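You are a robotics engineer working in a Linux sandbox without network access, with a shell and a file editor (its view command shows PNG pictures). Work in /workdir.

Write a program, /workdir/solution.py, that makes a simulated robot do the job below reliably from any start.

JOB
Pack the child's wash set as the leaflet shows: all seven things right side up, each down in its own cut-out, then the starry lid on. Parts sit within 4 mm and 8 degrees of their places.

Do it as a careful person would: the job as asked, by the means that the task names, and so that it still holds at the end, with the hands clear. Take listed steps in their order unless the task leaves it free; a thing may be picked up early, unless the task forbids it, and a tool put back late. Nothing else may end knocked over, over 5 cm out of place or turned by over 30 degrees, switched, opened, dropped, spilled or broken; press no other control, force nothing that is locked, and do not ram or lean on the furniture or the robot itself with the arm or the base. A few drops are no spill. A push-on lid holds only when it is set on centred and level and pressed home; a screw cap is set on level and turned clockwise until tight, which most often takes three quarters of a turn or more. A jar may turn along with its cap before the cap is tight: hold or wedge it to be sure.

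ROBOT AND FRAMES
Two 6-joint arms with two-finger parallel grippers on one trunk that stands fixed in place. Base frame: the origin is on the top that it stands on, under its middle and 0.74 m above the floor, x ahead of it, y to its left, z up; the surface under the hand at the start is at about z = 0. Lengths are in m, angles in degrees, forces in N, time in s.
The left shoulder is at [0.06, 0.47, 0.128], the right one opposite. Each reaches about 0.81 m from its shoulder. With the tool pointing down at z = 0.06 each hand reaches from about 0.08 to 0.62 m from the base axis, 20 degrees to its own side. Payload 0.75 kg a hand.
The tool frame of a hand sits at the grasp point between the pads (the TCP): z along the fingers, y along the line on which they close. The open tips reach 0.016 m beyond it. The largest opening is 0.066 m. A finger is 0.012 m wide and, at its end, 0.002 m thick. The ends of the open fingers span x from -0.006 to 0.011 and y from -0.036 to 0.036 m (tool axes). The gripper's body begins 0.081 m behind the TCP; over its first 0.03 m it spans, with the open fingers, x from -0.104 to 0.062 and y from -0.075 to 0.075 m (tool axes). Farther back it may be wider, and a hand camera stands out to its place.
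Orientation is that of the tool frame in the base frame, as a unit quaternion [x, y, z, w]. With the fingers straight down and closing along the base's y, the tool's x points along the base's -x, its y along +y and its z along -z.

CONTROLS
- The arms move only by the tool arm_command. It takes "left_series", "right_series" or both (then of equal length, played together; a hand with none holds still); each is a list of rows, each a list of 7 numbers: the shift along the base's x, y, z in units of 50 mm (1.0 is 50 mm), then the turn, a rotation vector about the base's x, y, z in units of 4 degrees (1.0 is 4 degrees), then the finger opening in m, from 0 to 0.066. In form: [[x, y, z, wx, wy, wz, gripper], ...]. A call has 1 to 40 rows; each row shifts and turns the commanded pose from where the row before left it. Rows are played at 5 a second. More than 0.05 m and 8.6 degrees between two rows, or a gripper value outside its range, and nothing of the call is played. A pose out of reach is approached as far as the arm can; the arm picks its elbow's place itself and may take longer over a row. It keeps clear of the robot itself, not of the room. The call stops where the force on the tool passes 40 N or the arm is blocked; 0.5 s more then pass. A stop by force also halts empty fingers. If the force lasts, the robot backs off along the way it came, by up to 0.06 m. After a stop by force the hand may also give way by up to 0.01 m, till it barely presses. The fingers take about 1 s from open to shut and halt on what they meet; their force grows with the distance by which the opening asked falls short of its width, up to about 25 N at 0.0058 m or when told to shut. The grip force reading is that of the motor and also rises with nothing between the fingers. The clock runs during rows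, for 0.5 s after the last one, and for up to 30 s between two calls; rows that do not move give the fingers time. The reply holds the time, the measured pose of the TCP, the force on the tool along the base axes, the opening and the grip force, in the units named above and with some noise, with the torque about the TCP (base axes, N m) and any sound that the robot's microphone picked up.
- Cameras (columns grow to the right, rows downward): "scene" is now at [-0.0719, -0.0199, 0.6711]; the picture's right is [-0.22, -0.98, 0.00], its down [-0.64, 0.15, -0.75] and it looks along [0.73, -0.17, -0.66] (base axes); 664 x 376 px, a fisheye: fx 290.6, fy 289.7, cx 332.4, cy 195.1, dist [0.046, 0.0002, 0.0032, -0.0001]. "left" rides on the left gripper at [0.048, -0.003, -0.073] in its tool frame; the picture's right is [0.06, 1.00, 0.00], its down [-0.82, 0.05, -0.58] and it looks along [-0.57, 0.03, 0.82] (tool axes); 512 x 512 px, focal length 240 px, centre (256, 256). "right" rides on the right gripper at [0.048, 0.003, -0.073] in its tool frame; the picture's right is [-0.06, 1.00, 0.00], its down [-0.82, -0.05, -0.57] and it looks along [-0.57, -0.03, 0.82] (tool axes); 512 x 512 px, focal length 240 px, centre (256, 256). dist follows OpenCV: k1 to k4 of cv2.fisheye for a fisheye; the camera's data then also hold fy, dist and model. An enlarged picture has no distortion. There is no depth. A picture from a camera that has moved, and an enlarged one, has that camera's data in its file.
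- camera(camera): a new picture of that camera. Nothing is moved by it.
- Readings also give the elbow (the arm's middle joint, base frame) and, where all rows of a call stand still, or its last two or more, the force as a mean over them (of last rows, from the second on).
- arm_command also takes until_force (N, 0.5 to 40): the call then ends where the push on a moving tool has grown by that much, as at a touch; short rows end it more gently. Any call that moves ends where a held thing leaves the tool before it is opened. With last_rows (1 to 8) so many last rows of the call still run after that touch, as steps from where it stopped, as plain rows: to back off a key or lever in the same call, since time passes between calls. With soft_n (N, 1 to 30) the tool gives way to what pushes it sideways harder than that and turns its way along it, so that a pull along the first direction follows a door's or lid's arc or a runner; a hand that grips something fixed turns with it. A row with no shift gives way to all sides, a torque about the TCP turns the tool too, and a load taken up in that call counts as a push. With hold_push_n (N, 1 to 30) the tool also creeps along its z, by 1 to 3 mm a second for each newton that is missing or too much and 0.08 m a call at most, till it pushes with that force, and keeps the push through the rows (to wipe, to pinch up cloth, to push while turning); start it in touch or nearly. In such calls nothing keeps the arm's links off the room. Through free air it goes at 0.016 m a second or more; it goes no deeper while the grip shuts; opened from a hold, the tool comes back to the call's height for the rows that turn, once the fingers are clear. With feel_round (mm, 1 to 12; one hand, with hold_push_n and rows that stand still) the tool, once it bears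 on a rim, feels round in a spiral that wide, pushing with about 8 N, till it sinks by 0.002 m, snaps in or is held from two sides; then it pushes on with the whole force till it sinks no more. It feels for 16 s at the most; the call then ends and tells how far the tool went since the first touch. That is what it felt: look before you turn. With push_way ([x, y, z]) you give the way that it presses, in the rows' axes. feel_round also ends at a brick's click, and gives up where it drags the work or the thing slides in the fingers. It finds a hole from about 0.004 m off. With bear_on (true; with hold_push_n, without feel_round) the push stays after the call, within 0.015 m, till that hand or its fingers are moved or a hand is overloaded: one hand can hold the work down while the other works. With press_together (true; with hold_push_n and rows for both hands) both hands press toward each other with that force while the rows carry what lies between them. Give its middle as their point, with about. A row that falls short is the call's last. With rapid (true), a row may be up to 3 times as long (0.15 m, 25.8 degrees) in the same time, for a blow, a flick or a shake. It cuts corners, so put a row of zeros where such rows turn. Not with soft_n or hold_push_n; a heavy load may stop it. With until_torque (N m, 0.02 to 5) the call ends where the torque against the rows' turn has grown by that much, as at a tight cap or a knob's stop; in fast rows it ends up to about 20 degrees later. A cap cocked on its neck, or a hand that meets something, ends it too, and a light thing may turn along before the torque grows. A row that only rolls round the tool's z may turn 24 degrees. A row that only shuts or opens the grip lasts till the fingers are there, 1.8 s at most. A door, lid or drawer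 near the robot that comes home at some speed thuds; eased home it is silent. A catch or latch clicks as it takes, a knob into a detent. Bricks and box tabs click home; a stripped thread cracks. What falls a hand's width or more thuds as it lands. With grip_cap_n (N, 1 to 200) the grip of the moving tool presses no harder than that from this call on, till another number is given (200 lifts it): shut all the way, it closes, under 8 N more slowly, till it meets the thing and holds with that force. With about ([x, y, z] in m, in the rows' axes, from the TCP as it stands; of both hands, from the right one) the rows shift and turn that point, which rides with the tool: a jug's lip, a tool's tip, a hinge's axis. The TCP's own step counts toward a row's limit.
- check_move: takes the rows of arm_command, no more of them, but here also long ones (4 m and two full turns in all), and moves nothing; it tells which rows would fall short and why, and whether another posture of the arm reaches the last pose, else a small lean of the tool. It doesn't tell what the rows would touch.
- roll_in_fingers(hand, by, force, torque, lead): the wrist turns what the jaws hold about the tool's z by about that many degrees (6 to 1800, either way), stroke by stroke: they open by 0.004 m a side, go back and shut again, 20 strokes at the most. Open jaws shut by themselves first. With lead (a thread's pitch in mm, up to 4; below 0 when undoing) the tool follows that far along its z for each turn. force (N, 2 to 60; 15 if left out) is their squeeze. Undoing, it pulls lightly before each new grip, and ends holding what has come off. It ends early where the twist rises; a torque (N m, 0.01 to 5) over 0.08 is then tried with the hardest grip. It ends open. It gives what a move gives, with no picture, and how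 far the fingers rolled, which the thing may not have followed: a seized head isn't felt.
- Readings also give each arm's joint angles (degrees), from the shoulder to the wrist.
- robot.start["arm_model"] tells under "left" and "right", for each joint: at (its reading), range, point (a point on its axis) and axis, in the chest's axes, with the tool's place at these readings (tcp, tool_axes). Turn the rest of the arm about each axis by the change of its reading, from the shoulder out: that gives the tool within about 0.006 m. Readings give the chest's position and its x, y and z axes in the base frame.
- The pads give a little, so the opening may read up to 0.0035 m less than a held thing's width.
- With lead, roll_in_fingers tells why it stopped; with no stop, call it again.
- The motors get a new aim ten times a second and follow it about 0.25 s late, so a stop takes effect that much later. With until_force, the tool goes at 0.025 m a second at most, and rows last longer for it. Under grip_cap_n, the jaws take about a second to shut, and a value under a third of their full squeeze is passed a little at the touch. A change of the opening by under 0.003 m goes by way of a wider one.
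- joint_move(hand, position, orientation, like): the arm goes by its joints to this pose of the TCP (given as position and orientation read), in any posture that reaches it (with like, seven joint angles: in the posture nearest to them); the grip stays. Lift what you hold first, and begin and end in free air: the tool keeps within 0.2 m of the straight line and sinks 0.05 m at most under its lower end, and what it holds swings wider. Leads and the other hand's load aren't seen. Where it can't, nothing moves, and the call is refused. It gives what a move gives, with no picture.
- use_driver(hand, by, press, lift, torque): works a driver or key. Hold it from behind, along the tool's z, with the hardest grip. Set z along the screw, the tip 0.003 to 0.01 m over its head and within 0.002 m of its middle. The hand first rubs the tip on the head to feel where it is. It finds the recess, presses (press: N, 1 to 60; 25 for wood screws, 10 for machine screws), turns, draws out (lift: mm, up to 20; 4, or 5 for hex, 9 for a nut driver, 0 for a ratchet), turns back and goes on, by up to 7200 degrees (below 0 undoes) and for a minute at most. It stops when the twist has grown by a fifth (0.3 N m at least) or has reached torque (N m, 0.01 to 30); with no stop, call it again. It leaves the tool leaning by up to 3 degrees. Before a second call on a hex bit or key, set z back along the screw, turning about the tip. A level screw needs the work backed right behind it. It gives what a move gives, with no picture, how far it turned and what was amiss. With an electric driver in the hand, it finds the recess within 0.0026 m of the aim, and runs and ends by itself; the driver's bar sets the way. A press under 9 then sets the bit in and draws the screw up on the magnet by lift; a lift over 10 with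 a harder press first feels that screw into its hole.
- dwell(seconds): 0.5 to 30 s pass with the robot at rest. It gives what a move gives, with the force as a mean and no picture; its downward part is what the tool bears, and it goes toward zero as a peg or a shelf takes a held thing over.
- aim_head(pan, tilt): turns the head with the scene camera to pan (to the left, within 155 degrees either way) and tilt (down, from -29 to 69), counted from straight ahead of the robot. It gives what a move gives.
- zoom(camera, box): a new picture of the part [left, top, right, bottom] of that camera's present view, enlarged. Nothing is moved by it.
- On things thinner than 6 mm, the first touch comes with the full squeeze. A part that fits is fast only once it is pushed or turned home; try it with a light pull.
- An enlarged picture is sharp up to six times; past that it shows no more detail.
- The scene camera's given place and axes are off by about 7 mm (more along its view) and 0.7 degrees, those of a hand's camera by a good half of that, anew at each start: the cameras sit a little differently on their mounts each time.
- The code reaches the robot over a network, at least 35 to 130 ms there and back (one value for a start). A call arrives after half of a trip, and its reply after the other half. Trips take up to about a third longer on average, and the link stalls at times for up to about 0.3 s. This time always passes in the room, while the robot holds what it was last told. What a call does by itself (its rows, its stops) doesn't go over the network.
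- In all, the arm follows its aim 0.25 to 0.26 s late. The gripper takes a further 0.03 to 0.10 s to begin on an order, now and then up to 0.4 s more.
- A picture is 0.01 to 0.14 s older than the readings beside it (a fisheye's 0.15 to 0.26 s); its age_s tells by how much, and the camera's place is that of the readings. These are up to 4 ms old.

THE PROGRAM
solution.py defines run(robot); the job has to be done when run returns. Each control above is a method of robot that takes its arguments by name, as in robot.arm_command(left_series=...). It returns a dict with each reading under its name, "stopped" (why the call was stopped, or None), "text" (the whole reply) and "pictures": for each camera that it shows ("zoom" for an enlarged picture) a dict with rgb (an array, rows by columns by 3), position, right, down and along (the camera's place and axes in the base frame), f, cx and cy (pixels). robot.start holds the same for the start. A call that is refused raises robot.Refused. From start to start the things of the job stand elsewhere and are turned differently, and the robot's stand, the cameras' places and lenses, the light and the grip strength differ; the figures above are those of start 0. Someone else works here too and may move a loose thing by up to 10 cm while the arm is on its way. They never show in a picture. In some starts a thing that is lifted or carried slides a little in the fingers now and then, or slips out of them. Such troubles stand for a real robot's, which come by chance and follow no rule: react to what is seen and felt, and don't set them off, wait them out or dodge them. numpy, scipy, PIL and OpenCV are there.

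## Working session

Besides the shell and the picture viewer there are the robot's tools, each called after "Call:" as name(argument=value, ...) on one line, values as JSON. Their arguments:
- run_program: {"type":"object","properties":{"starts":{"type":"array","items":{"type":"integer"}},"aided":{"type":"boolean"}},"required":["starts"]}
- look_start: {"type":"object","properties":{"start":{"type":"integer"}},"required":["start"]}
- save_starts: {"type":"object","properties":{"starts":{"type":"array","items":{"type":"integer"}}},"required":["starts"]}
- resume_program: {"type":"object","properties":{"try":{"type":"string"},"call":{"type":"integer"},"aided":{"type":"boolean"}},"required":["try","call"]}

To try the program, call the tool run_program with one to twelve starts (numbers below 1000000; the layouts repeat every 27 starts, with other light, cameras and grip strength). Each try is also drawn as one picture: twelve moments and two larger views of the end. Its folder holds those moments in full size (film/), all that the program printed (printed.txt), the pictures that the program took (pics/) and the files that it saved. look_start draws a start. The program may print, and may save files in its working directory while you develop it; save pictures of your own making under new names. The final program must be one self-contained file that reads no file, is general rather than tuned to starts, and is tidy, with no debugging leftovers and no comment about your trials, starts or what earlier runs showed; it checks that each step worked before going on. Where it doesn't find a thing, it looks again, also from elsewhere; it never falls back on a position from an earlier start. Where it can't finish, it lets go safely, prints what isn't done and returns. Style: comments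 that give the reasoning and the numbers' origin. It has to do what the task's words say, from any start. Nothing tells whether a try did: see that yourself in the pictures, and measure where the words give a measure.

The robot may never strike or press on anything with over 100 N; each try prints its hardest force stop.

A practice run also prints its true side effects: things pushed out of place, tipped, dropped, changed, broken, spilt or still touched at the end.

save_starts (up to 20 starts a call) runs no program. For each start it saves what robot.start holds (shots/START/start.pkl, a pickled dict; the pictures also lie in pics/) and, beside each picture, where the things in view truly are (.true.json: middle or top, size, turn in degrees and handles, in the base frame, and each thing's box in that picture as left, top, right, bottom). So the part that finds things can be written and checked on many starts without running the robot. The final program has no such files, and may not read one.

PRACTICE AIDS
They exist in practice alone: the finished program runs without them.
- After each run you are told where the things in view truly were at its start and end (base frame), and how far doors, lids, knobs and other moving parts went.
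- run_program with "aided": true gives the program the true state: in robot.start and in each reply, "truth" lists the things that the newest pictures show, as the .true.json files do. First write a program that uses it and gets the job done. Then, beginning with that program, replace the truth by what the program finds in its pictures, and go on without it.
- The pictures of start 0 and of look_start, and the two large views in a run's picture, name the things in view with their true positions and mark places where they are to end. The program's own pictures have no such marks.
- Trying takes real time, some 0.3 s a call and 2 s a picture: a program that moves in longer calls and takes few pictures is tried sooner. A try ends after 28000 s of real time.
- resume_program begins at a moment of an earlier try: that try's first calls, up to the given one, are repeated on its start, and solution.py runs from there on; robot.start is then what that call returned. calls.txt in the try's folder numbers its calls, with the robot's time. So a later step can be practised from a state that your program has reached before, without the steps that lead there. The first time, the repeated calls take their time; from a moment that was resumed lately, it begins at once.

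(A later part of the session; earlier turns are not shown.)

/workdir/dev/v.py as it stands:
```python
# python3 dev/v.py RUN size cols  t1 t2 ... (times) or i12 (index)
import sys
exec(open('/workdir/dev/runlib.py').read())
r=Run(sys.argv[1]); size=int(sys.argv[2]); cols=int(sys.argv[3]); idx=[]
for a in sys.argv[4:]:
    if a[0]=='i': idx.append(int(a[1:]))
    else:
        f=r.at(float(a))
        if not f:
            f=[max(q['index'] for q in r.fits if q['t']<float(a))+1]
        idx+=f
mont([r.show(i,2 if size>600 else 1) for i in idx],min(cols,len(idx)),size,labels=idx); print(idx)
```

Call:
run_program(starts=[51,52,53,54,55,56,57,58,59,60,61,62])

```text
start 51: the program ran to its end; ended at 437 s after 320 calls; force stops 0; side effects: none; picture: runs/022_start51/film.png
truly, at the start (base frame, m): wash set box middle [0.238, 0.072, 0.024], turned 110.0 degrees; toothbrush carton middle [0.459, 0.503, 0.011], turned -16.0 degrees; balm tin middle [0.377, 0.378, 0.011], turned -21.0 degrees; tooth gel carton middle [0.386, 0.298, 0.013], turned 33.0 degrees; travel shampoo middle [0.426, 0.151, 0.013], turned -92.0 degrees; honey soap carton middle [0.597, 0.34, 0.012], turned 126.0 degrees; cream tin middle [0.255, 0.452, 0.012], turned 95.0 degrees; bath boat middle [0.269, 0.346, 0.02], turned 134.0 degrees; starry lid middle [0.32, -0.334, 0.024], turned -19.0 degrees; wash set leaflet middle [0.649, 0.07, 0.133], turned -90.0 degrees
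truly, at the end (base frame, m): wash set box middle [0.238, 0.065, 0.024], turned 111.0 degrees; toothbrush carton middle [0.186, 0.011, 0.015], turned -70.0 degrees; balm tin middle [0.145, 0.132, 0.015], turned -33.0 degrees; tooth gel carton middle [0.246, 0.002, 0.017], turned -69.0 degrees; travel shampoo middle [0.209, 0.124, 0.017], turned 111.0 degrees; honey soap carton middle [0.317, 0.005, 0.016], turned 111.0 degrees; cream tin middle [0.287, 0.08, 0.016], turned 105.0 degrees; bath boat middle [0.263, 0.156, 0.024], turned 110.0 degrees; starry lid middle [0.238, 0.066, 0.054], turned 111.0 degrees; centre column middle [0.23, -0.745, 0.052], turned -90.0 degrees
Setback: the shampoo doesn't go down into its place.
The set is packed and the lid is on.
time 436.7

start 52: the program ran to its end; ended at 382 s after 253 calls; force stops 0; side effects: none; picture: runs/022_start52/film.png
truly, at the start (base frame, m): wash set box middle [0.357, -0.005, 0.024], turned -92.0 degrees; toothbrush carton middle [0.562, 0.419, 0.011], turned 64.0 degrees; balm tin middle [0.189, 0.052, 0.011], turned -146.0 degrees; tooth gel carton middle [0.409, 0.444, 0.013], turned -65.0 degrees; travel shampoo middle [0.32, 0.216, 0.013], turned -64.0 degrees; honey soap carton middle [0.111, 0.059, 0.012], turned 126.0 degrees; cream tin middle [0.444, 0.254, 0.012], turned -73.0 degrees; bath boat middle [0.234, 0.321, 0.02], turned 99.0 degrees; starry lid middle [0.351, -0.321, 0.024], turned 107.0 degrees; wash set leaflet middle [0.649, 0.02, 0.133], turned -90.0 degrees
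truly, at the end (base frame, m): wash set box middle [0.361, -0.004, 0.024], turned -91.0 degrees; toothbrush carton middle [0.429, 0.028, 0.015], turned -91.0 degrees; balm tin middle [0.421, -0.099, 0.015], turned 165.0 degrees; travel shampoo middle [0.366, -0.069, 0.017], turned -91.0 degrees; cream tin middle [0.309, 0.0, 0.016], turned -74.0 degrees; bath boat middle [0.303, -0.078, 0.024], turned -91.0 degrees; starry lid middle [0.362, -0.002, 0.054], turned -91.0 degrees
Setback: the shampoo isn't where it was.
The set is packed and the lid is on.
time 381.8

start 53: the program ran to its end; ended at 532 s after 349 calls; force stops 0; side effects: none; picture: runs/022_start53/film.png
truly, at the start (base frame, m): wash set box middle [0.387, -0.089, 0.024], turned 12.0 degrees; toothbrush carton middle [0.6, 0.284, 0.011], turned -47.0 degrees; balm tin middle [0.247, 0.232, 0.011], turned -126.0 degrees; tooth gel carton middle [0.421, 0.372, 0.013], turned 108.0 degrees; travel shampoo middle [0.468, 0.163, 0.013], turned -130.0 degrees; honey soap carton middle [0.245, 0.135, 0.012], turned -27.0 degrees; cream tin middle [0.447, 0.27, 0.012], turned -98.0 degrees; bath boat middle [0.335, 0.093, 0.02], turned 139.0 degrees; starry lid middle [0.348, -0.405, 0.024], turned -108.0 degrees; wash set leaflet middle [0.662, -0.096, 0.133], turned -90.0 degrees
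truly, at the end (base frame, m): wash set box middle [0.393, -0.087, 0.024], turned 11.0 degrees; toothbrush carton middle [0.347, -0.026, 0.015], turned 11.0 degrees; balm tin middle [0.473, -0.006, 0.015], turned -85.0 degrees; starry lid middle [0.394, -0.085, 0.054], turned 11.0 degrees
The set is packed and the lid is on.
time 531.9

start 54: the program ran to its end; ended at 523 s after 338 calls; force stops 0; side effects: none; picture: runs/022_start54/film.png
truly, at the start (base frame, m): wash set box middle [0.418, -0.062, 0.024], turned -87.0 degrees; toothbrush carton middle [0.31, 0.415, 0.011], turned 171.0 degrees; balm tin middle [0.121, 0.254, 0.011], turned -151.0 degrees; tooth gel carton middle [0.477, 0.36, 0.013], turned -88.0 degrees; travel shampoo middle [0.421, 0.152, 0.013], turned -6.0 degrees; honey soap carton middle [0.274, 0.238, 0.012], turned 13.0 degrees; cream tin middle [0.325, 0.319, 0.012], turned -117.0 degrees; bath boat middle [0.197, -0.02, 0.02], turned -106.0 degrees; starry lid middle [0.323, -0.375, 0.024], turned -155.0 degrees; wash set leaflet middle [0.646, -0.046, 0.133], turned -89.0 degrees
truly, at the end (base frame, m): wash set box middle [0.42, -0.062, 0.024], turned -87.0 degrees; toothbrush carton middle [0.487, -0.024, 0.015], turned 93.0 degrees; balm tin middle [0.488, -0.152, 0.015], turned -51.0 degrees; tooth gel carton middle [0.432, 0.0, 0.017], turned -87.0 degrees; travel shampoo middle [0.43, -0.125, 0.017], turned -87.0 degrees; honey soap carton middle [0.364, 0.018, 0.016], turned -87.0 degrees; cream tin middle [0.368, -0.062, 0.016], turned 175.0 degrees; bath boat middle [0.369, -0.141, 0.024], turned -87.0 degrees; starry lid middle [0.422, -0.06, 0.054], turned -87.0 degrees
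The set is packed and the lid is on.
time 523.0

start 55: the program ran to its end; ended at 471 s after 310 calls; force stops 0; side effects: none; picture: runs/022_start55/film.png
truly, at the start (base frame, m): wash set box middle [0.297, -0.016, 0.024], turned 7.0 degrees; toothbrush carton middle [0.575, 0.303, 0.011], turned -92.0 degrees; balm tin middle [0.176, 0.385, 0.011], turned 147.0 degrees; tooth gel carton middle [0.526, 0.452, 0.013], turned -131.0 degrees; travel shampoo middle [0.392, 0.193, 0.013], turned -98.0 degrees; honey soap carton middle [0.315, 0.195, 0.012], turned 99.0 degrees; cream tin middle [0.505, 0.142, 0.012], turned 179.0 degrees; bath boat middle [0.365, 0.282, 0.02], turned -3.0 degrees; starry lid middle [0.309, -0.361, 0.024], turned -101.0 degrees; wash set leaflet middle [0.656, -0.045, 0.133], turned -91.0 degrees
truly, at the end (base frame, m): wash set box middle [0.298, -0.014, 0.024], turned 7.0 degrees; tooth gel carton middle [0.238, -0.007, 0.017], turned -173.0 degrees; travel shampoo middle [0.362, -0.001, 0.017], turned 6.0 degrees; honey soap carton middle [0.223, -0.077, 0.016], turned -173.0 degrees; cream tin middle [0.302, -0.066, 0.016], turned 142.0 degrees; starry lid middle [0.299, -0.014, 0.054], turned 7.0 degrees
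Setback: I lost sight of the soap carton.
The set is packed and the lid is on.
time 470.8

start 56: the program ran to its end; ended at 373 s after 258 calls; force stops 0; side effects: none; picture: runs/022_start56/film.png
truly, at the start (base frame, m): wash set box middle [0.366, 0.057, 0.024], turned 90.0 degrees; toothbrush carton middle [0.554, 0.46, 0.011], turned 129.0 degrees; balm tin middle [0.24, 0.262, 0.011], turned 17.0 degrees; tooth gel carton middle [0.377, 0.551, 0.013], turned 116.0 degrees; travel shampoo middle [0.475, 0.274, 0.013], turned 67.0 degrees; honey soap carton middle [0.333, 0.44, 0.012], turned -89.0 degrees; cream tin middle [0.28, 0.343, 0.012], turned 162.0 degrees; bath boat middle [0.197, 0.124, 0.02], turned 73.0 degrees; starry lid middle [0.222, -0.232, 0.024], turned -16.0 degrees; centre column middle [0.23, -0.745, 0.052], turned -90.0 degrees; carousel leaflet middle [0.459, -0.835, 0.133], turned -90.0 degrees; wash set leaflet middle [0.645, 0.057, 0.133], turned -86.0 degrees
truly, at the end (base frame, m): wash set box middle [0.371, 0.054, 0.024], turned 90.0 degrees; toothbrush carton middle [0.303, 0.021, 0.015], turned 90.0 degrees; balm tin middle [0.309, 0.148, 0.015], turned 17.0 degrees; tooth gel carton middle [0.358, -0.007, 0.017], turned 90.0 degrees; travel shampoo middle [0.366, 0.118, 0.017], turned 90.0 degrees; honey soap carton middle [0.422, -0.027, 0.016], turned 90.0 degrees; cream tin middle [0.423, 0.049, 0.016], turned 163.0 degrees; bath boat middle [0.425, 0.129, 0.024], turned 90.0 degrees; starry lid middle [0.373, 0.056, 0.054], turned 90.0 degrees; centre column middle [0.23, -0.745, 0.052], turned -90.0 degrees
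Setback: I lost sight of the tooth gel carton.
The set is packed and the lid is on.
time 373.1

start 57: the program ran to its end; ended at 376 s after 252 calls; force stops 0; side effects: none; picture: runs/022_start57/film.png
truly, at the start (base frame, m): wash set box middle [0.211, 0.038, 0.024], turned 13.0 degrees; toothbrush carton middle [0.427, 0.299, 0.011], turned -67.0 degrees; balm tin middle [0.447, 0.095, 0.011], turned 115.0 degrees; tooth gel carton middle [0.336, 0.42, 0.013], turned -84.0 degrees; travel shampoo middle [0.331, 0.236, 0.013], turned -94.0 degrees; honey soap carton middle [0.542, 0.364, 0.012], turned 148.0 degrees; cream tin middle [0.067, 0.302, 0.012], turned -123.0 degrees; bath boat middle [0.146, 0.234, 0.02], turned -68.0 degrees; starry lid middle [0.423, -0.307, 0.024], turned 78.0 degrees; wash set leaflet middle [0.595, 0.082, 0.133], turned -89.0 degrees
truly, at the end (base frame, m): wash set box middle [0.213, 0.035, 0.024], turned 13.0 degrees; toothbrush carton middle [0.164, 0.091, 0.015], turned 13.0 degrees; balm tin middle [0.29, 0.117, 0.015], turned -67.0 degrees; tooth gel carton middle [0.151, 0.036, 0.017], turned 13.0 degrees; travel shampoo middle [0.274, 0.055, 0.017], turned 14.0 degrees; cream tin middle [0.222, -0.018, 0.016], turned 10.0 degrees; bath boat middle [0.3, -0.002, 0.024], turned 13.0 degrees; starry lid middle [0.214, 0.036, 0.054], turned 13.0 degrees
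The set is packed and the lid is on.
time 375.9

start 58: the program ran to its end; ended at 397 s after 278 calls; force stops 0; side effects: none; picture: runs/022_start58/film.png
truly, at the start (base frame, m): wash set box middle [0.38, 0.017, 0.024], turned -9.0 degrees; toothbrush carton middle [0.504, 0.343, 0.011], turned 90.0 degrees; balm tin middle [0.171, 0.043, 0.011], turned 56.0 degrees; tooth gel carton middle [0.407, 0.335, 0.013], turned -159.0 degrees; travel shampoo middle [0.419, 0.212, 0.013], turned 134.0 degrees; honey soap carton middle [0.246, 0.347, 0.012], turned -167.0 degrees; cream tin middle [0.291, 0.192, 0.012], turned 12.0 degrees; bath boat middle [0.357, 0.443, 0.02], turned -51.0 degrees; starry lid middle [0.307, -0.333, 0.024], turned 33.0 degrees; wash set leaflet middle [0.649, 0.052, 0.133], turned -90.0 degrees
truly, at the end (base frame, m): wash set box middle [0.38, 0.015, 0.024], turned -9.0 degrees; tooth gel carton middle [0.323, 0.038, 0.017], turned 171.0 degrees; travel shampoo middle [0.445, 0.011, 0.017], turned -9.0 degrees; honey soap carton middle [0.291, -0.022, 0.016], turned 171.0 degrees; cream tin middle [0.368, -0.036, 0.016], turned -27.0 degrees; starry lid middle [0.382, 0.016, 0.054], turned -9.0 degrees; centre column middle [0.23, -0.795, 0.052], turned -90.0 degrees
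The set is packed and the lid is on.
time 397.0

start 59: the program ran to its end; ended at 330 s after 240 calls; force stops 0; side effects: none; picture: runs/022_start59/film.png
truly, at the start (base frame, m): wash set box middle [0.371, 0.053, 0.024], turned 180.0 degrees; toothbrush carton middle [0.55, 0.368, 0.011], turned -142.0 degrees; balm tin middle [0.142, 0.086, 0.011], turned 5.0 degrees; tooth gel carton middle [0.359, 0.417, 0.013], turned -56.0 degrees; travel shampoo middle [0.363, 0.277, 0.013], turned -104.0 degrees; honey soap carton middle [0.343, 0.527, 0.012], turned 143.0 degrees; cream tin middle [0.245, 0.228, 0.012], turned -98.0 degrees; bath boat middle [0.253, 0.438, 0.02], turned 71.0 degrees; starry lid middle [0.251, -0.233, 0.024], turned 143.0 degrees; wash set leaflet middle [0.655, 0.055, 0.133], turned -91.0 degrees
truly, at the end (base frame, m): wash set box middle [0.374, 0.049, 0.024], turned -179.0 degrees; toothbrush carton middle [0.407, -0.017, 0.015], turned -179.0 degrees; balm tin middle [0.279, -0.014, 0.015], turned 124.0 degrees; tooth gel carton middle [0.435, 0.034, 0.017], turned 1.0 degrees; travel shampoo middle [0.309, 0.041, 0.017], turned -179.0 degrees; honey soap carton middle [0.455, 0.101, 0.016], turned -179.0 degrees; bath boat middle [0.296, 0.104, 0.024], turned -179.0 degrees; starry lid middle [0.375, 0.05, 0.054], turned -179.0 degrees; centre column middle [0.23, -0.745, 0.052], turned -90.0 degrees
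The set is packed and the lid is on.
time 329.7

start 60: the program ran to its end; ended at 424 s after 271 calls; force stops 0; side effects: none; picture: runs/022_start60/film.png
truly, at the start (base frame, m): wash set box middle [0.333, 0.002, 0.024], turned -89.0 degrees; toothbrush carton middle [0.496, 0.316, 0.011], turned -33.0 degrees; balm tin middle [0.5, 0.104, 0.011], turned -79.0 degrees; tooth gel carton middle [0.32, 0.301, 0.013], turned -102.0 degrees; travel shampoo middle [0.353, 0.186, 0.013], turned -170.0 degrees; honey soap carton middle [0.132, 0.122, 0.012], turned -147.0 degrees; cream tin middle [0.19, 0.217, 0.012], turned -112.0 degrees; bath boat middle [0.501, -0.114, 0.02], turned 23.0 degrees; starry lid middle [0.324, -0.391, 0.024], turned -47.0 degrees; wash set leaflet middle [0.661, -0.049, 0.133], turned -89.0 degrees
truly, at the end (base frame, m): wash set box middle [0.333, 0.002, 0.024], turned -89.0 degrees; toothbrush carton middle [0.401, 0.036, 0.015], turned -89.0 degrees; balm tin middle [0.398, -0.091, 0.015], turned -62.0 degrees; tooth gel carton middle [0.348, 0.062, 0.017], turned -89.0 degrees; travel shampoo middle [0.339, -0.062, 0.017], turned -90.0 degrees; honey soap carton middle [0.28, 0.083, 0.016], turned 91.0 degrees; cream tin middle [0.281, 0.004, 0.016], turned -81.0 degrees; bath boat middle [0.279, -0.076, 0.024], turned -89.0 degrees; starry lid middle [0.334, 0.003, 0.054], turned -89.0 degrees
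Setback: the left arm was stopped: stopped in row 7 (left hand): the held thing left the tool; the commanded pose is now the measured one.
The set is packed and the lid is on.
time 424.2

start 61: the program ran to its end; ended at 421 s after 292 calls; force stops 0; side effects: none; picture: runs/022_start61/film.png
truly, at the start (base frame, m): wash set box middle [0.373, 0.015, 0.024], turned 180.0 degrees; toothbrush carton middle [0.514, 0.237, 0.011], turned 89.0 degrees; balm tin middle [0.269, 0.331, 0.011], turned 69.0 degrees; tooth gel carton middle [0.562, 0.442, 0.013], turned -14.0 degrees; travel shampoo middle [0.26, 0.224, 0.013], turned -40.0 degrees; honey soap carton middle [0.391, 0.399, 0.012], turned 13.0 degrees; cream tin middle [0.153, 0.132, 0.012], turned 85.0 degrees; bath boat middle [0.286, 0.428, 0.02], turned -79.0 degrees; starry lid middle [0.3, -0.235, 0.024], turned -179.0 degrees; wash set leaflet middle [0.65, 0.054, 0.133], turned -89.0 degrees
truly, at the end (base frame, m): wash set box middle [0.377, 0.011, 0.024], turned 180.0 degrees; toothbrush carton middle [0.409, -0.056, 0.015], turned -1.0 degrees; balm tin middle [0.282, -0.05, 0.015], turned 10.0 degrees; tooth gel carton middle [0.436, -0.004, 0.017], turned 0.0 degrees; travel shampoo middle [0.313, 0.007, 0.017], turned 180.0 degrees; honey soap carton middle [0.458, 0.063, 0.016], turned -1.0 degrees; cream tin middle [0.378, 0.063, 0.016], turned 72.0 degrees; bath boat middle [0.299, 0.067, 0.024], turned 180.0 degrees; starry lid middle [0.378, 0.012, 0.054], turned 180.0 degrees; centre column middle [0.23, -0.745, 0.052], turned -90.0 degrees
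Setback: the right arm was stopped: stopped in row 8 (right hand): the held thing left the tool; the commanded pose is now the measured one.
The set is packed and the lid is on.
time 420.8

start 62: the program ran to its end; ended at 509 s after 378 calls; force stops 0; side effects: none; picture: runs/022_start62/film.png
truly, at the start (base frame, m): wash set box middle [0.238, 0.049, 0.024], turned 75.0 degrees; toothbrush carton middle [0.455, 0.22, 0.011], turned 116.0 degrees; balm tin middle [0.122, 0.298, 0.011], turned -37.0 degrees; tooth gel carton middle [0.291, 0.538, 0.013], turned -159.0 degrees; travel shampoo middle [0.28, 0.268, 0.013], turned -151.0 degrees; honey soap carton middle [0.461, 0.443, 0.012], turned -161.0 degrees; cream tin middle [0.229, 0.41, 0.012], turned -10.0 degrees; bath boat middle [0.606, 0.336, 0.02], turned -129.0 degrees; starry lid middle [0.33, -0.315, 0.024], turned -33.0 degrees; wash set leaflet middle [0.639, -0.022, 0.133], turned -92.0 degrees
truly, at the end (base frame, m): wash set box middle [0.242, 0.049, 0.024], turned 75.0 degrees; toothbrush carton middle [0.169, 0.034, 0.015], turned 74.0 degrees; balm tin middle [0.205, 0.157, 0.015], turned -23.0 degrees; tooth gel carton middle [0.213, -0.007, 0.017], turned 74.0 degrees; travel shampoo middle [0.252, 0.114, 0.017], turned 75.0 degrees; honey soap carton middle [0.27, -0.043, 0.016], turned 74.0 degrees; bath boat middle [0.316, 0.109, 0.024], turned 75.0 degrees; starry lid middle [0.243, 0.048, 0.054], turned 75.0 degrees; centre column middle [0.23, -0.745, 0.052], turned -90.0 degrees
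Setback: the left arm was stopped: stopped in row 7 (left hand): the held thing left the tool; the commanded pose is now the measured one.
Setback: the left arm was stopped: stopped in row 7 (left hand): the held thing left the tool; the commanded pose is now the measured one.
Setback: the right arm was stopped: stopped in row 7 (right hand): the held thing left the tool; the commanded pose is now the measured one.
Setback: the right arm was stopped: stopped in row 7 (right hand): the held thing left the tool; the commanded pose is now the measured one.
Setback: the box isn't where it was.
Setback: the box isn't where it was.
Setback: the box isn't where it was.
Setback: the box isn't where it was.
The set is packed and the lid is on.
time 509.4
```

```bash
cd /workdir; cp -r src hist/src6; grep -B3 -A0 "left the tool" runs/022_start6[012]/log.txt | grep -v -E "settle|^--" | cut -c10-170; echo; grep -v -E "settle|search|travel" runs/022_start62/log.txt | awk '$1>385' | cut -c1-190
```

```text
start60/log.txt- 238.9 track soap carton 0.82 85 [-0.0 0.4 0.3 0.4 0.3 -0.2]
start60/log.txt- 240.8 gripped soap carton 43.00 [0.1 1.1 0.6 0.2 0.5 -0.2]
start60/log.txt: 243.3 SETBACK the left arm was stopped: stopped in row 7 (left hand): the held thing left the tool; the commanded pose is now the measured one
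start61/log.txt- 406.3 lid 1.00 163 [0.7 0.3 0.1 0.1 0.0 0.1] box 1.00 53 [0.3 0.1 -0.0 -0.0 0.0 0.0]
start61/log.txt- 406.3   lined 0.64 [0.4 0.1 -1.7 0.4 0.0 0.1]
start61/log.txt: 409.0 SETBACK the right arm was stopped: stopped in row 8 (right hand): the held thing left the tool; the commanded pose is now the measured one
start62/log.txt- 246.0 track cream tin 0.97 35 [0.1 -0.3 0.2 0.2 0.1 -0.0]
start62/log.txt- 248.1 gripped cream tin 46.50 [-0.7 -0.6 -0.0 0.1 0.2 -0.0]
start62/log.txt: 250.5 SETBACK the left arm was stopped: stopped in row 7 (left hand): the held thing left the tool; the commanded pose is now the measured one
start62/log.txt- 264.1 track cream tin 0.83 30 [0.3 -0.2 0.2 0.2 0.2 0.0]
start62/log.txt- 265.6 gripped cream tin 45.90 [-0.1 -0.5 0.4 0.5 0.4 0.1]
start62/log.txt: 268.1 SETBACK the left arm was stopped: stopped in row 7 (left hand): the held thing left the tool; the commanded pose is now the measured one
start62/log.txt- 369.2 track lid 0.95 86 [0.1 -0.4 0.1 -0.1 -0.1 -0.1]
start62/log.txt- 370.5 gripped lid 30.70 [-0.4 -0.4 -0.3 -0.0 0.0 0.2]
start62/log.txt: 372.9 SETBACK the right arm was stopped: stopped in row 7 (right hand): the held thing left the tool; the commanded pose is now the measured one
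start62/log.txt- 387.9 track lid 0.97 86 [0.3 -0.2 0.2 0.0 -0.0 -0.1]
start62/log.txt- 389.6 gripped lid 30.70 [0.1 -1.0 0.1 0.0 -0.1 -0.0]
start62/log.txt: 391.8 SETBACK the right arm was stopped: stopped in row 7 (right hand): the held thing left the tool; the commanded pose is now the measured one

 386.4 track lid 0.97 117 [0.4 -1.2 -0.0 -0.1 -0.2 -0.3]
 387.9 track lid 0.97 86 [0.3 -0.2 0.2 0.0 -0.0 -0.1]
 389.6 gripped lid 30.70 [0.1 -1.0 0.1 0.0 -0.1 -0.0]
 391.8 SETBACK the right arm was stopped: stopped in row 7 (right hand): the held thing left the tool; the commanded pose is now the measured one
 396.3 box close 1.00 342 [-0.6 0.8 1.6 0.3 -0.2 0.1]
 396.3 seat toothbrush carton 0.60 122 [-1.1 -0.8 1.8 -3.8 -1.8 0.3]
 396.3 seat balm tin 0.94 34 [-0.6 0.4 -0.7 -0.6 0.4 -0.1]
 396.3 seat tooth gel carton 0.72 123 [-0.8 -2.1 0.6 -5.4 -1.4 0.1]
 396.3 seat shampoo 0.73 111 [1.2 1.2 -2.1 1.0 1.8 -0.9]
 396.3 seat soap carton 0.64 99 [0.6 -0.1 -0.8 -2.1 -0.7 -0.2]
 396.3 seat cream tin 0.94 34 [-0.3 1.7 -0.4 -0.4 0.4 0.1]
 396.3 seat bath boat 0.67 86 [0.6 -0.8 -1.2 -0.1 0.1 0.1]
 396.3 MOVE lid right 0.21 True lean 7.93 opening 47 goal [230.5 40.1 31.6 0.4 0.0 74.7]
 403.6 sight lid 0.81 0.95 147 [-0.3 4.7 -1.5 0.7 -0.4 -0.7]
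 406.5 track lid 0.96 92 [1.0 -1.1 -0.2 -0.1 -0.2 -0.2]
 408.0 track lid 0.95 72 [-0.0 -0.4 0.3 -0.0 -0.2 -0.1]
 409.3 gripped lid 30.50 [-0.0 -0.5 0.0 -0.1 -0.2 -0.1]
 415.9 lid 0.96 153 [-0.7 -0.8 1.2 0.2 0.2 0.2] box 1.00 64 [0.4 -0.2 -0.0 -0.0 0.0 0.0]
 415.9   lined 2.81 [-2.1 1.7 13.4 0.1 0.8 0.4]
 421.9 lid 0.97 154 [0.1 0.2 0.4 -0.0 -0.0 0.1] box 1.00 60 [-0.1 -0.0 -0.0 -0.0 0.0 -0.0]
 421.9   lined 1.11 [0.2 0.6 1.2 -0.2 0.0 0.2]
 424.4 lid 0.97 153 [-0.1 -0.1 0.2 -0.0 0.0 -0.0] box 1.00 61 [-0.0 0.0 -0.0 -0.0 0.0 -0.0]
 424.4   lined 0.81 [-0.5 0.3 -0.4 -0.2 0.2 -0.2]
 426.7 lid 0.97 151 [-0.3 -0.2 -0.2 0.1 -0.1 -0.0] box 1.00 35 [0.1 -0.0 -0.0 -0.0 0.0 0.0]
 426.7   lowered 6.51 [0.7 -0.0 3.2 -0.1 1.3 0.1] [-6.5, -13.5, -0.9]
 437.8 lid 0.98 284 [2.4 0.2 0.9 0.1 0.1 -0.0] box 0.00 0 [0.0 0.0 0.0 0.0 0.0 0.0]
 437.8 SETBACK the box isn't where it was
 437.8 lid 0.98 284 [-0.2 0.3 0.6 0.0 -0.0 0.0] box 0.00 0 [0.0 0.0 0.0 0.0 0.0 0.0]
 437.8 SETBACK the box isn't where it was
 437.8 MOVE lid left 0.06 True lean 0.35 opening 47 goal [230.8 40.3 31.6 0.4 0.0 74.7]
 446.2 sight lid 0.79 0.99 139 [0.2 -0.6 -1.2 0.0 0.1 -0.3]
 451.4 track lid 0.99 126 [0.2 0.1 -0.0 0.2 0.0 -0.1]
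 454.0 track lid 0.98 84 [-0.0 -0.2 0.1 -0.0 -0.1 0.0]
 455.3 gripped lid 30.60 [0.2 -0.3 1.5 -0.2 -0.1 0.0]
 458.2 lid 0.98 175 [-0.3 0.8 0.8 -0.3 -0.5 0.1] box 1.00 64 [2.4 0.1 -0.0 -0.0 0.0 0.1]
 458.2   lined 1.09 [-0.1 1.1 11.2 0.1 -0.9 0.0]
 464.3 lid 0.97 175 [0.2 -0.1 0.1 0.0 0.1 0.0] box 1.00 60 [0.2 -0.1 -0.0 -0.0 0.0 0.0]
 464.3   lined 1.75 [1.1 0.2 -0.2 0.1 -0.1 0.4]
 465.6 lid 0.97 175 [-0.3 0.1 0.1 -0.0 -0.0 -0.0] box 1.00 61 [-0.1 0.0 -0.0 -0.0 0.0 -0.0]
 465.6   lined 0.32 [0.2 -0.2 0.1 -0.0 -0.0 -0.1]
 467.9 lid 0.97 170 [-0.4 -0.7 -0.2 -1.3 1.3 0.1] box 1.00 15 [0.0 -0.1 0.0 0.0 -0.0 -0.0]
 467.9   lowered 2.28 [-1.3 0.2 1.5 0.0 -0.3 0.0] [-3.6, 11.4, -0.8]
 475.5 lid 0.98 283 [-1.7 0.4 0.9 0.1 0.1 -0.0] box 0.00 0 [0.0 0.0 0.0 0.0 0.0 0.0]
 475.5 SETBACK the box isn't where it was
 475.5 lid 0.98 284 [-0.1 0.3 0.6 0.0 -0.0 0.0] box 0.00 0 [0.0 0.0 0.0 0.0 0.0 0.0]
 475.5 SETBACK the box isn't where it was
 475.5 MOVE lid left 0.07 True lean 0.34 opening 47 goal [231.4 42.7 31.6 0.4 0.0 74.7]
 483.9 sight lid 0.79 0.93 168 [-0.1 -0.7 -1.3 -0.2 0.2 -0.2]
 487.9 track lid 0.92 146 [-0.0 0.1 -0.3 0.1 0.1 0.0]
 490.6 track lid 0.97 115 [-0.1 -0.0 0.4 -0.0 -0.0 -0.1]
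 492.1 gripped lid 30.60 [0.1 -0.2 0.1 0.1 0.0 -0.0]
 495.1 lid 0.97 170 [-0.6 0.5 1.6 0.0 -0.2 0.2] box 1.00 64 [0.1 0.1 -0.0 -0.0 0.0 0.0]
 495.1   lined 3.29 [1.4 2.1 12.7 0.4 -0.5 0.5]
 497.6 lid 0.98 167 [0.1 0.1 -0.1 0.1 0.0 0.1] box 1.00 60 [-0.1 -0.0 -0.0 -0.0 0.0 0.0]
 497.6   lined 0.84 [0.4 -0.3 -1.0 -0.1 0.1 0.2]
 497.6 lid 0.98 167 [0.0 0.0 0.0 0.0 0.0 0.0] box 1.00 60 [-0.0 0.0 -0.0 -0.0 0.0 -0.0]
 497.6   lined 0.88 [0.4 -0.3 -0.9 -0.1 0.1 0.2]
 500.2 lid 0.96 163 [-0.6 -0.5 -0.1 -0.6 1.7 0.0] box 1.00 53 [-0.0 -0.0 0.0 0.0 0.0 0.0]
 500.2   lowered 3.28 [-0.5 -0.4 1.8 0.7 0.1 -0.1] [-3.5, 9.8, 0.6]
 509.4 lid 0.98 283 [-1.2 -0.9 0.9 0.1 0.1 -0.1] box 1.00 53 [-0.0 0.0 -0.0 -0.0 -0.0 -0.0]
 509.4 lid seat [-1.2 -1.0 0.9 0.1 0.1 -0.1]
```

```bash
cd /workdir; grep -v -E "settle|search|travel" runs/022_start51/log.txt | awk '/MOVE shampoo/{p=1} /seat shampoo/{print; exit} p' | cut -c1-170 | sed 's/ sd \[.*\]//'
```

```text
 161.5 MOVE shampoo left 0.16 True lean 0.06 opening 58 goal [207.0 139.1 5.0 0.0 0.0 111.6]
 168.4 sight shampoo 0.75 0.92 126 [4.2 0.8 -1.8 -0.2 -0.7 0.4]
 171.8 track shampoo 0.93 127 [-0.7 0.3 0.4 0.7 0.0 0.1]
 175.8 track shampoo 0.93 127 [-0.5 -0.1 0.6 -0.4 0.0 0.2]
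 177.4 gripped shampoo 39.30 [-0.9 -0.2 0.9 -0.5 0.0 0.2]
 179.4 held shampoo 0.92 109 [-0.1 -0.2 0.3 -0.6 -0.1 0.1] 39.30
 185.9 held shampoo 0.91 106 [-0.1 0.0 -0.1 0.0 0.1 0.1] 39.30
 185.9 box sight 0.00 0.98 186 [-0.4 -0.1 0.2 -0.4 -0.1 0.5]
 185.9   lined 1.50 [-0.5 -1.2 46.6 1.2 0.3 -0.4]
 192.8 held shampoo 0.91 106 [-0.1 0.0 -0.1 0.0 0.1 0.1] 39.30
 192.8 box 0.90 144 [0.4 -0.3 0.2 -0.0 0.0 0.2]
 192.8   lined 1.00 [0.7 0.9 1.9 1.2 -0.0 -0.2]
 195.5 held shampoo 0.91 106 [-0.0 -0.0 -0.0 0.0 0.0 0.1] 39.30
 195.5 box 0.90 146 [-0.0 -0.1 -0.2 -0.1 -0.0 -0.0]
 195.5   lined 0.23 [-0.2 0.0 0.1 0.1 -0.2 -0.1]
 197.6 held shampoo 0.91 102 [0.7 0.0 0.4 0.2 -3.4 0.1] 39.30
 197.6 box 0.90 133 [-0.0 0.1 -0.0 0.1 -0.0 0.0]
 197.6   lowered 6.54 [0.2 -0.2 2.1 0.3 -5.2 -0.0] [-4.0, 7.7, 2.3]
 199.3 held shampoo 0.91 102 [0.1 0.0 0.1 0.2 -0.1 0.1] 39.30
 199.3 box 0.89 143 [0.1 -0.1 -0.0 -0.1 0.1 0.0]
 199.3   lined 0.71 [-0.6 -0.5 -3.8 0.2 -4.1 -0.0]
 202.2 held shampoo 0.91 102 [0.1 -0.0 0.1 0.1 -0.1 0.1] 39.30
 202.2 box 0.89 142 [-0.1 -0.6 0.0 -0.0 -0.2 0.1]
 202.2   lined 0.64 [0.6 0.4 1.1 0.1 0.2 0.0]
 204.3 held shampoo 0.91 103 [0.8 0.0 0.5 0.2 -4.4 0.1] 39.30
 204.3 box 0.85 125 [0.2 0.5 0.0 0.0 0.1 -0.0]
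 204.3   lowered 7.62 [-0.0 0.2 2.6 0.3 -5.9 -0.1] [-4.4, 7.8, 4.9]
 205.9 held shampoo 0.90 102 [0.1 0.0 0.1 0.2 0.0 0.2] 39.30
 205.9 box 0.88 138 [-0.2 -0.2 -0.1 -0.0 0.1 0.0]
 205.9   lined 0.32 [0.1 -0.1 -4.4 0.2 -4.7 -0.0]
 207.8 held shampoo 0.91 103 [-0.0 0.1 -0.1 0.3 0.1 0.1] 39.30
 207.8 box 0.85 127 [0.2 0.1 0.1 -0.0 0.1 -0.1]
 207.8   lowered 6.91 [-0.5 0.0 2.2 0.4 -5.4 0.1] [-3.4, 8.4, 4.8]
 209.5 held shampoo 0.90 102 [0.0 0.0 0.1 0.2 0.1 0.2] 39.30
 209.5 box 0.88 141 [-0.1 -0.1 -0.1 -0.0 -0.2 0.0]
 209.5   lined 0.35 [0.1 -0.2 -3.9 0.2 -4.2 0.2]
 211.4 held shampoo 0.91 103 [-0.0 0.0 -0.1 0.3 -0.1 0.1] 39.30
 211.4 box 0.84 126 [-0.1 0.1 0.2 0.0 0.0 0.1]
 211.4   lowered 6.67 [-0.9 -0.2 2.2 0.2 -5.3 0.0] [-1.7, 7.9, 3.8]
 213.0 held shampoo 0.90 102 [0.0 0.1 0.1 0.3 0.1 0.2] 39.30
 213.0 box 0.88 140 [-0.0 -0.2 -0.1 0.1 0.1 0.0]
 213.0   lined 0.64 [-0.5 -0.3 -4.8 0.0 -4.2 0.0]
 214.9 held shampoo 0.91 103 [-0.0 0.1 -0.1 0.3 -0.1 0.1] 39.30
 214.9 box 0.84 123 [0.2 0.0 -0.1 -0.2 -0.1 -0.0]
 214.9   lowered 6.16 [0.1 -0.2 2.0 0.1 -5.0 0.0] [-3.6, 8.2, 3.9]
 216.7 held shampoo 0.90 102 [0.1 0.0 0.1 0.2 0.1 0.2] 39.30
 216.7 box 0.88 141 [-0.2 0.1 0.0 0.1 0.1 0.0]
 216.7 SETBACK the shampoo doesn't go down into its place
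 229.3 held shampoo 0.91 104 [0.2 -0.0 0.2 0.0 -0.2 0.3] 39.30
 232.7   down 8.00 0.73
 234.2   down 2.00 -0.75
 235.6   down -4.00 4.91
 242.6 MOVE shampoo left 0.05 True lean 0.16 opening 58 goal [207.0 139.0 5.0 0.0 0.0 111.6]
 249.3 sight shampoo 0.77 0.95 130 [-7.6 1.1 -1.7 -0.5 0.9 0.1]
 255.2 track shampoo 0.93 127 [0.3 0.4 -0.1 0.9 0.4 0.1]
 256.8 track shampoo 0.93 127 [0.6 -0.4 0.6 -0.4 -0.2 0.2]
 262.3 gripped shampoo 39.30 [-0.7 -0.6 0.7 -0.4 0.1 -0.1]
 264.3 held shampoo 0.92 109 [0.3 -0.1 -0.5 -0.4 -0.2 -0.0] 39.30
 267.6 held shampoo 0.90 105 [-0.1 -0.0 -0.1 -0.1 0.1 -0.0] 39.30
 267.6 box sight 0.00 0.98 185 [-0.0 -0.3 0.2 -0.4 -0.1 0.5]
 267.6   lined 2.78 [-0.4 -2.4 47.9 0.9 0.5 -0.5]
 269.4 held shampoo 0.91 107 [-0.0 -0.1 -0.0 -0.1 0.1 -0.1] 39.30
 269.4 box 0.90 149 [-0.2 -0.1 0.1 -0.1 0.1 0.2]
 269.4   lined 0.92 [0.6 -0.7 1.8 1.0 0.5 -0.2]
 273.4 held shampoo 0.91 107 [-0.0 -0.0 -0.0 -0.1 0.0 -0.1] 39.30
 273.4 box 0.91 150 [-0.0 0.0 0.1 0.0 -0.0 0.0]
 273.4   lined 0.39 [-0.2 0.3 0.4 0.9 0.3 -0.1]
 275.6 held shampoo 0.91 106 [-0.1 -0.0 -0.2 -0.1 0.1 -0.1] 39.30
 275.6 box 0.88 127 [-0.1 0.3 -0.2 -0.0 0.1 0.1]
 275.6   lowered 1.64 [0.2 -0.3 0.1 1.0 -1.4 0.1] [-5.0, 7.2, 1.0]
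 278.6 box sight 0.00 0.98 259 [-0.0 0.0 -0.1 -0.0 -0.2 -0.2]
 278.6 seat shampoo 0.99 136 [1.1 0.5 -1.3 2.0 -0.8 0.0]
```

```bash
cd /workdir; python3 dev/v.py 022_start51 520 3 195.5 197.6 275.6; grep -v -E "settle|search|travel" runs/022_start61/log.txt | tail -8 | cut -c1-150; grep -h -A0 "lowered" runs/0{15,18,21,22}_*/log.txt | awk '{v=$3; if (v>6) n++; t++} END {print n, t}'; for d in runs/0{15,18,21,22}_*; do awk -v d=$d '/ held /{n=$3" "$4} / lid [0-9]/{n="lid"} /lowered/ && $3>5.5 {print d, n, $0}' $d/log.txt; done | cut -c6-130
```

```text
[54, 55, 78]
 397.4   lined 5.56 [4.5 3.2 -3.5 -0.2 -0.0 -0.6]
 401.3 lid 0.99 166 [-1.0 -1.0 -0.3 -0.5 0.6 0.0] box 1.00 53 [-0.3 0.0 -0.0 -0.0 0.0 -0.1]
 401.3   lined 1.19 [-0.5 -1.1 -0.3 -1.2 1.0 0.0]
 406.3 lid 1.00 163 [0.7 0.3 0.1 0.1 0.0 0.1] box 1.00 53 [0.3 0.1 -0.0 -0.0 0.0 0.0]
 406.3   lined 0.64 [0.4 0.1 -1.7 0.4 0.0 0.1]
 409.0 SETBACK the right arm was stopped: stopped in row 8 (right hand): the held thing left the tool; the commanded pose is now the measured one
 416.3 lid 0.99 298 [0.2 -0.1 0.5 0.0 -0.0 0.0] box 1.00 46 [-0.7 -0.1 -0.0 0.0 0.0 -0.0]
 416.3 lid seat [-1.2 -1.0 0.3 -0.2 -0.1 0.0]
28 509
015_start0 lid  436.1   lowered 7.92 [-1.0 0.4 3.8 -0.8 -1.1 -0.1] [-9.7, -8.8, -0.3]
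015_start11 toothbrush carton   71.7   lowered 11.22 [0.9 0.3 9.0 -0.1 -1.6 0.4] [-4.9, 9.6, 7.3]
015_start11 toothbrush carton   74.6   lowered 8.48 [-0.3 -0.2 7.6 -0.0 -0.6 -0.0] [-5.9, 8.9, 6.3]
015_start11 toothbrush carton   82.4   lowered 11.06 [0.9 0.2 8.9 0.1 -1.5 0.2] [-6.9, 10.9, 6.1]
015_start11 toothbrush carton   90.1   lowered 8.03 [1.0 -0.2 7.5 0.1 -0.4 0.2] [-6.6, 9.0, 6.3]
018_start39 shampoo 0.99  272.6   lowered 7.49 [-0.0 1.0 4.0 -1.2 3.6 0.2] [-4.7, 7.4, 0.6]
018_start39 bath boat  408.9   lowered 9.50 [2.3 1.0 8.9 -0.2 0.9 -0.1] [-4.9, 16.2, 6.2]
018_start39 lid  451.1   lowered 6.52 [-1.2 -0.3 3.2 0.1 -1.3 -0.1] [-6.6, -12.9, 0.4]
018_start41 toothbrush carton   69.1   lowered 9.30 [2.4 0.2 3.9 -1.8 -3.6 -0.1] [-4.8, 9.2, 11.3]
018_start41 cream tin  253.6   lowered 8.76 [-2.6 0.1 3.4 -2.6 10.1 -0.9] [-4.0, 9.3, 1.3]
018_start43 shampoo 1.00  465.2   lowered 9.12 [-0.1 1.0 7.0 3.3 1.1 0.4] [-3.2, 6.5, 1.0]
018_start43 lid  757.9   lowered 7.55 [0.2 0.7 4.3 -1.7 0.1 0.2] [-2.2, -4.5, 4.8]
018_start44 lid  342.1   lowered 7.93 [-1.3 0.6 4.1 -0.6 -1.1 -0.1] [-3.6, -7.1, -0.3]
018_start45 toothbrush carton   79.1   lowered 7.73 [-2.5 -1.0 3.3 0.6 3.1 -0.4] [-1.8, 13.3, 3.5]
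018_start46 toothbrush carton   81.2   lowered 7.04 [0.3 0.3 2.3 -1.2 3.2 0.1] [-4.2, 7.0, 2.8]
018_start46 toothbrush carton   84.7   lowered 5.65 [0.2 0.4 1.7 -0.9 2.7 0.0] [-4.8, 6.1, 2.4]
018_start47 lid  390.7   lowered 8.06 [0.4 0.2 4.0 -2.2 0.0 -0.1] [-5.7, -11.5, 1.7]
021_start40 lid  428.6   lowered 5.52 [0.7 -0.0 2.8 0.0 1.1 0.3] [-3.8, -12.0, 0.6]
021_start43 lid  533.0   lowered 6.90 [0.5 1.0 3.6 -1.7 0.1 -0.0] [-6.6, -13.1, -0.2]
021_start46 lid  515.2   lowered 7.16 [-1.1 0.4 3.6 -0.2 -1.3 -0.0] [-3.6, -9.8, 1.7]
021_start48 lid  394.1   lowered 6.90 [0.7 1.3 3.8 -0.8 0.7 -0.0] [-4.0, -6.8, 2.2]
022_start51 balm tin  115.7   lowered 5.60 [-2.9 1.2 1.1 4.6 10.6 -0.9] [-3.9, 6.1, 0.3]
022_start51 shampoo 0.91  197.6   lowered 6.54 [0.2 -0.2 2.1 0.3 -5.2 -0.0] [-4.0, 7.7, 2.3]
022_start51 shampoo 0.91  204.3   lowered 7.62 [-0.0 0.2 2.6 0.3 -5.9 -0.1] [-4.4, 7.8, 4.9]
022_start51 shampoo 0.91  207.8   lowered 6.91 [-0.5 0.0 2.2 0.4 -5.4 0.1] [-3.4, 8.4, 4.8]
022_start51 shampoo 0.91  211.4   lowered 6.67 [-0.9 -0.2 2.2 0.2 -5.3 0.0] [-1.7, 7.9, 3.8]
022_start51 shampoo 0.91  214.9   lowered 6.16 [0.1 -0.2 2.0 0.1 -5.0 0.0] [-3.6, 8.2, 3.9]
022_start53 toothbrush carton   85.8   lowered 6.19 [0.2 -1.9 5.5 0.8 -0.4 -0.0] [0.7, -0.2, 2.5]
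022_start53 lid  522.7   lowered 7.41 [0.2 1.2 4.3 -0.2 1.1 -0.0] [-4.7, -4.1, 2.8]
022_start59 cream tin  244.2   lowered 6.26 [-0.3 0.9 0.6 6.3 7.3 0.3] [-6.2, 9.1, 0.4]
022_start59 cream tin  247.3   lowered 5.65 [0.4 0.4 0.3 5.8 6.9 0.2] [-8.2, 7.7, 0.0]
022_start61 cream tin  326.1   lowered 5.53 [0.2 1.3 4.1 2.0 1.4 0.2] [-7.4, 10.1, 2.9]
022_start62 shampoo 0.88  190.5   lowered 5.88 [0.1 0.7 1.7 2.1 -4.1 0.5] [-5.3, 8.8, 4.1]
022_start62 lid  426.7   lowered 6.51 [0.7 -0.0 3.2 -0.1 1.3 0.1] [-6.5, -13.5, -0.9]
```

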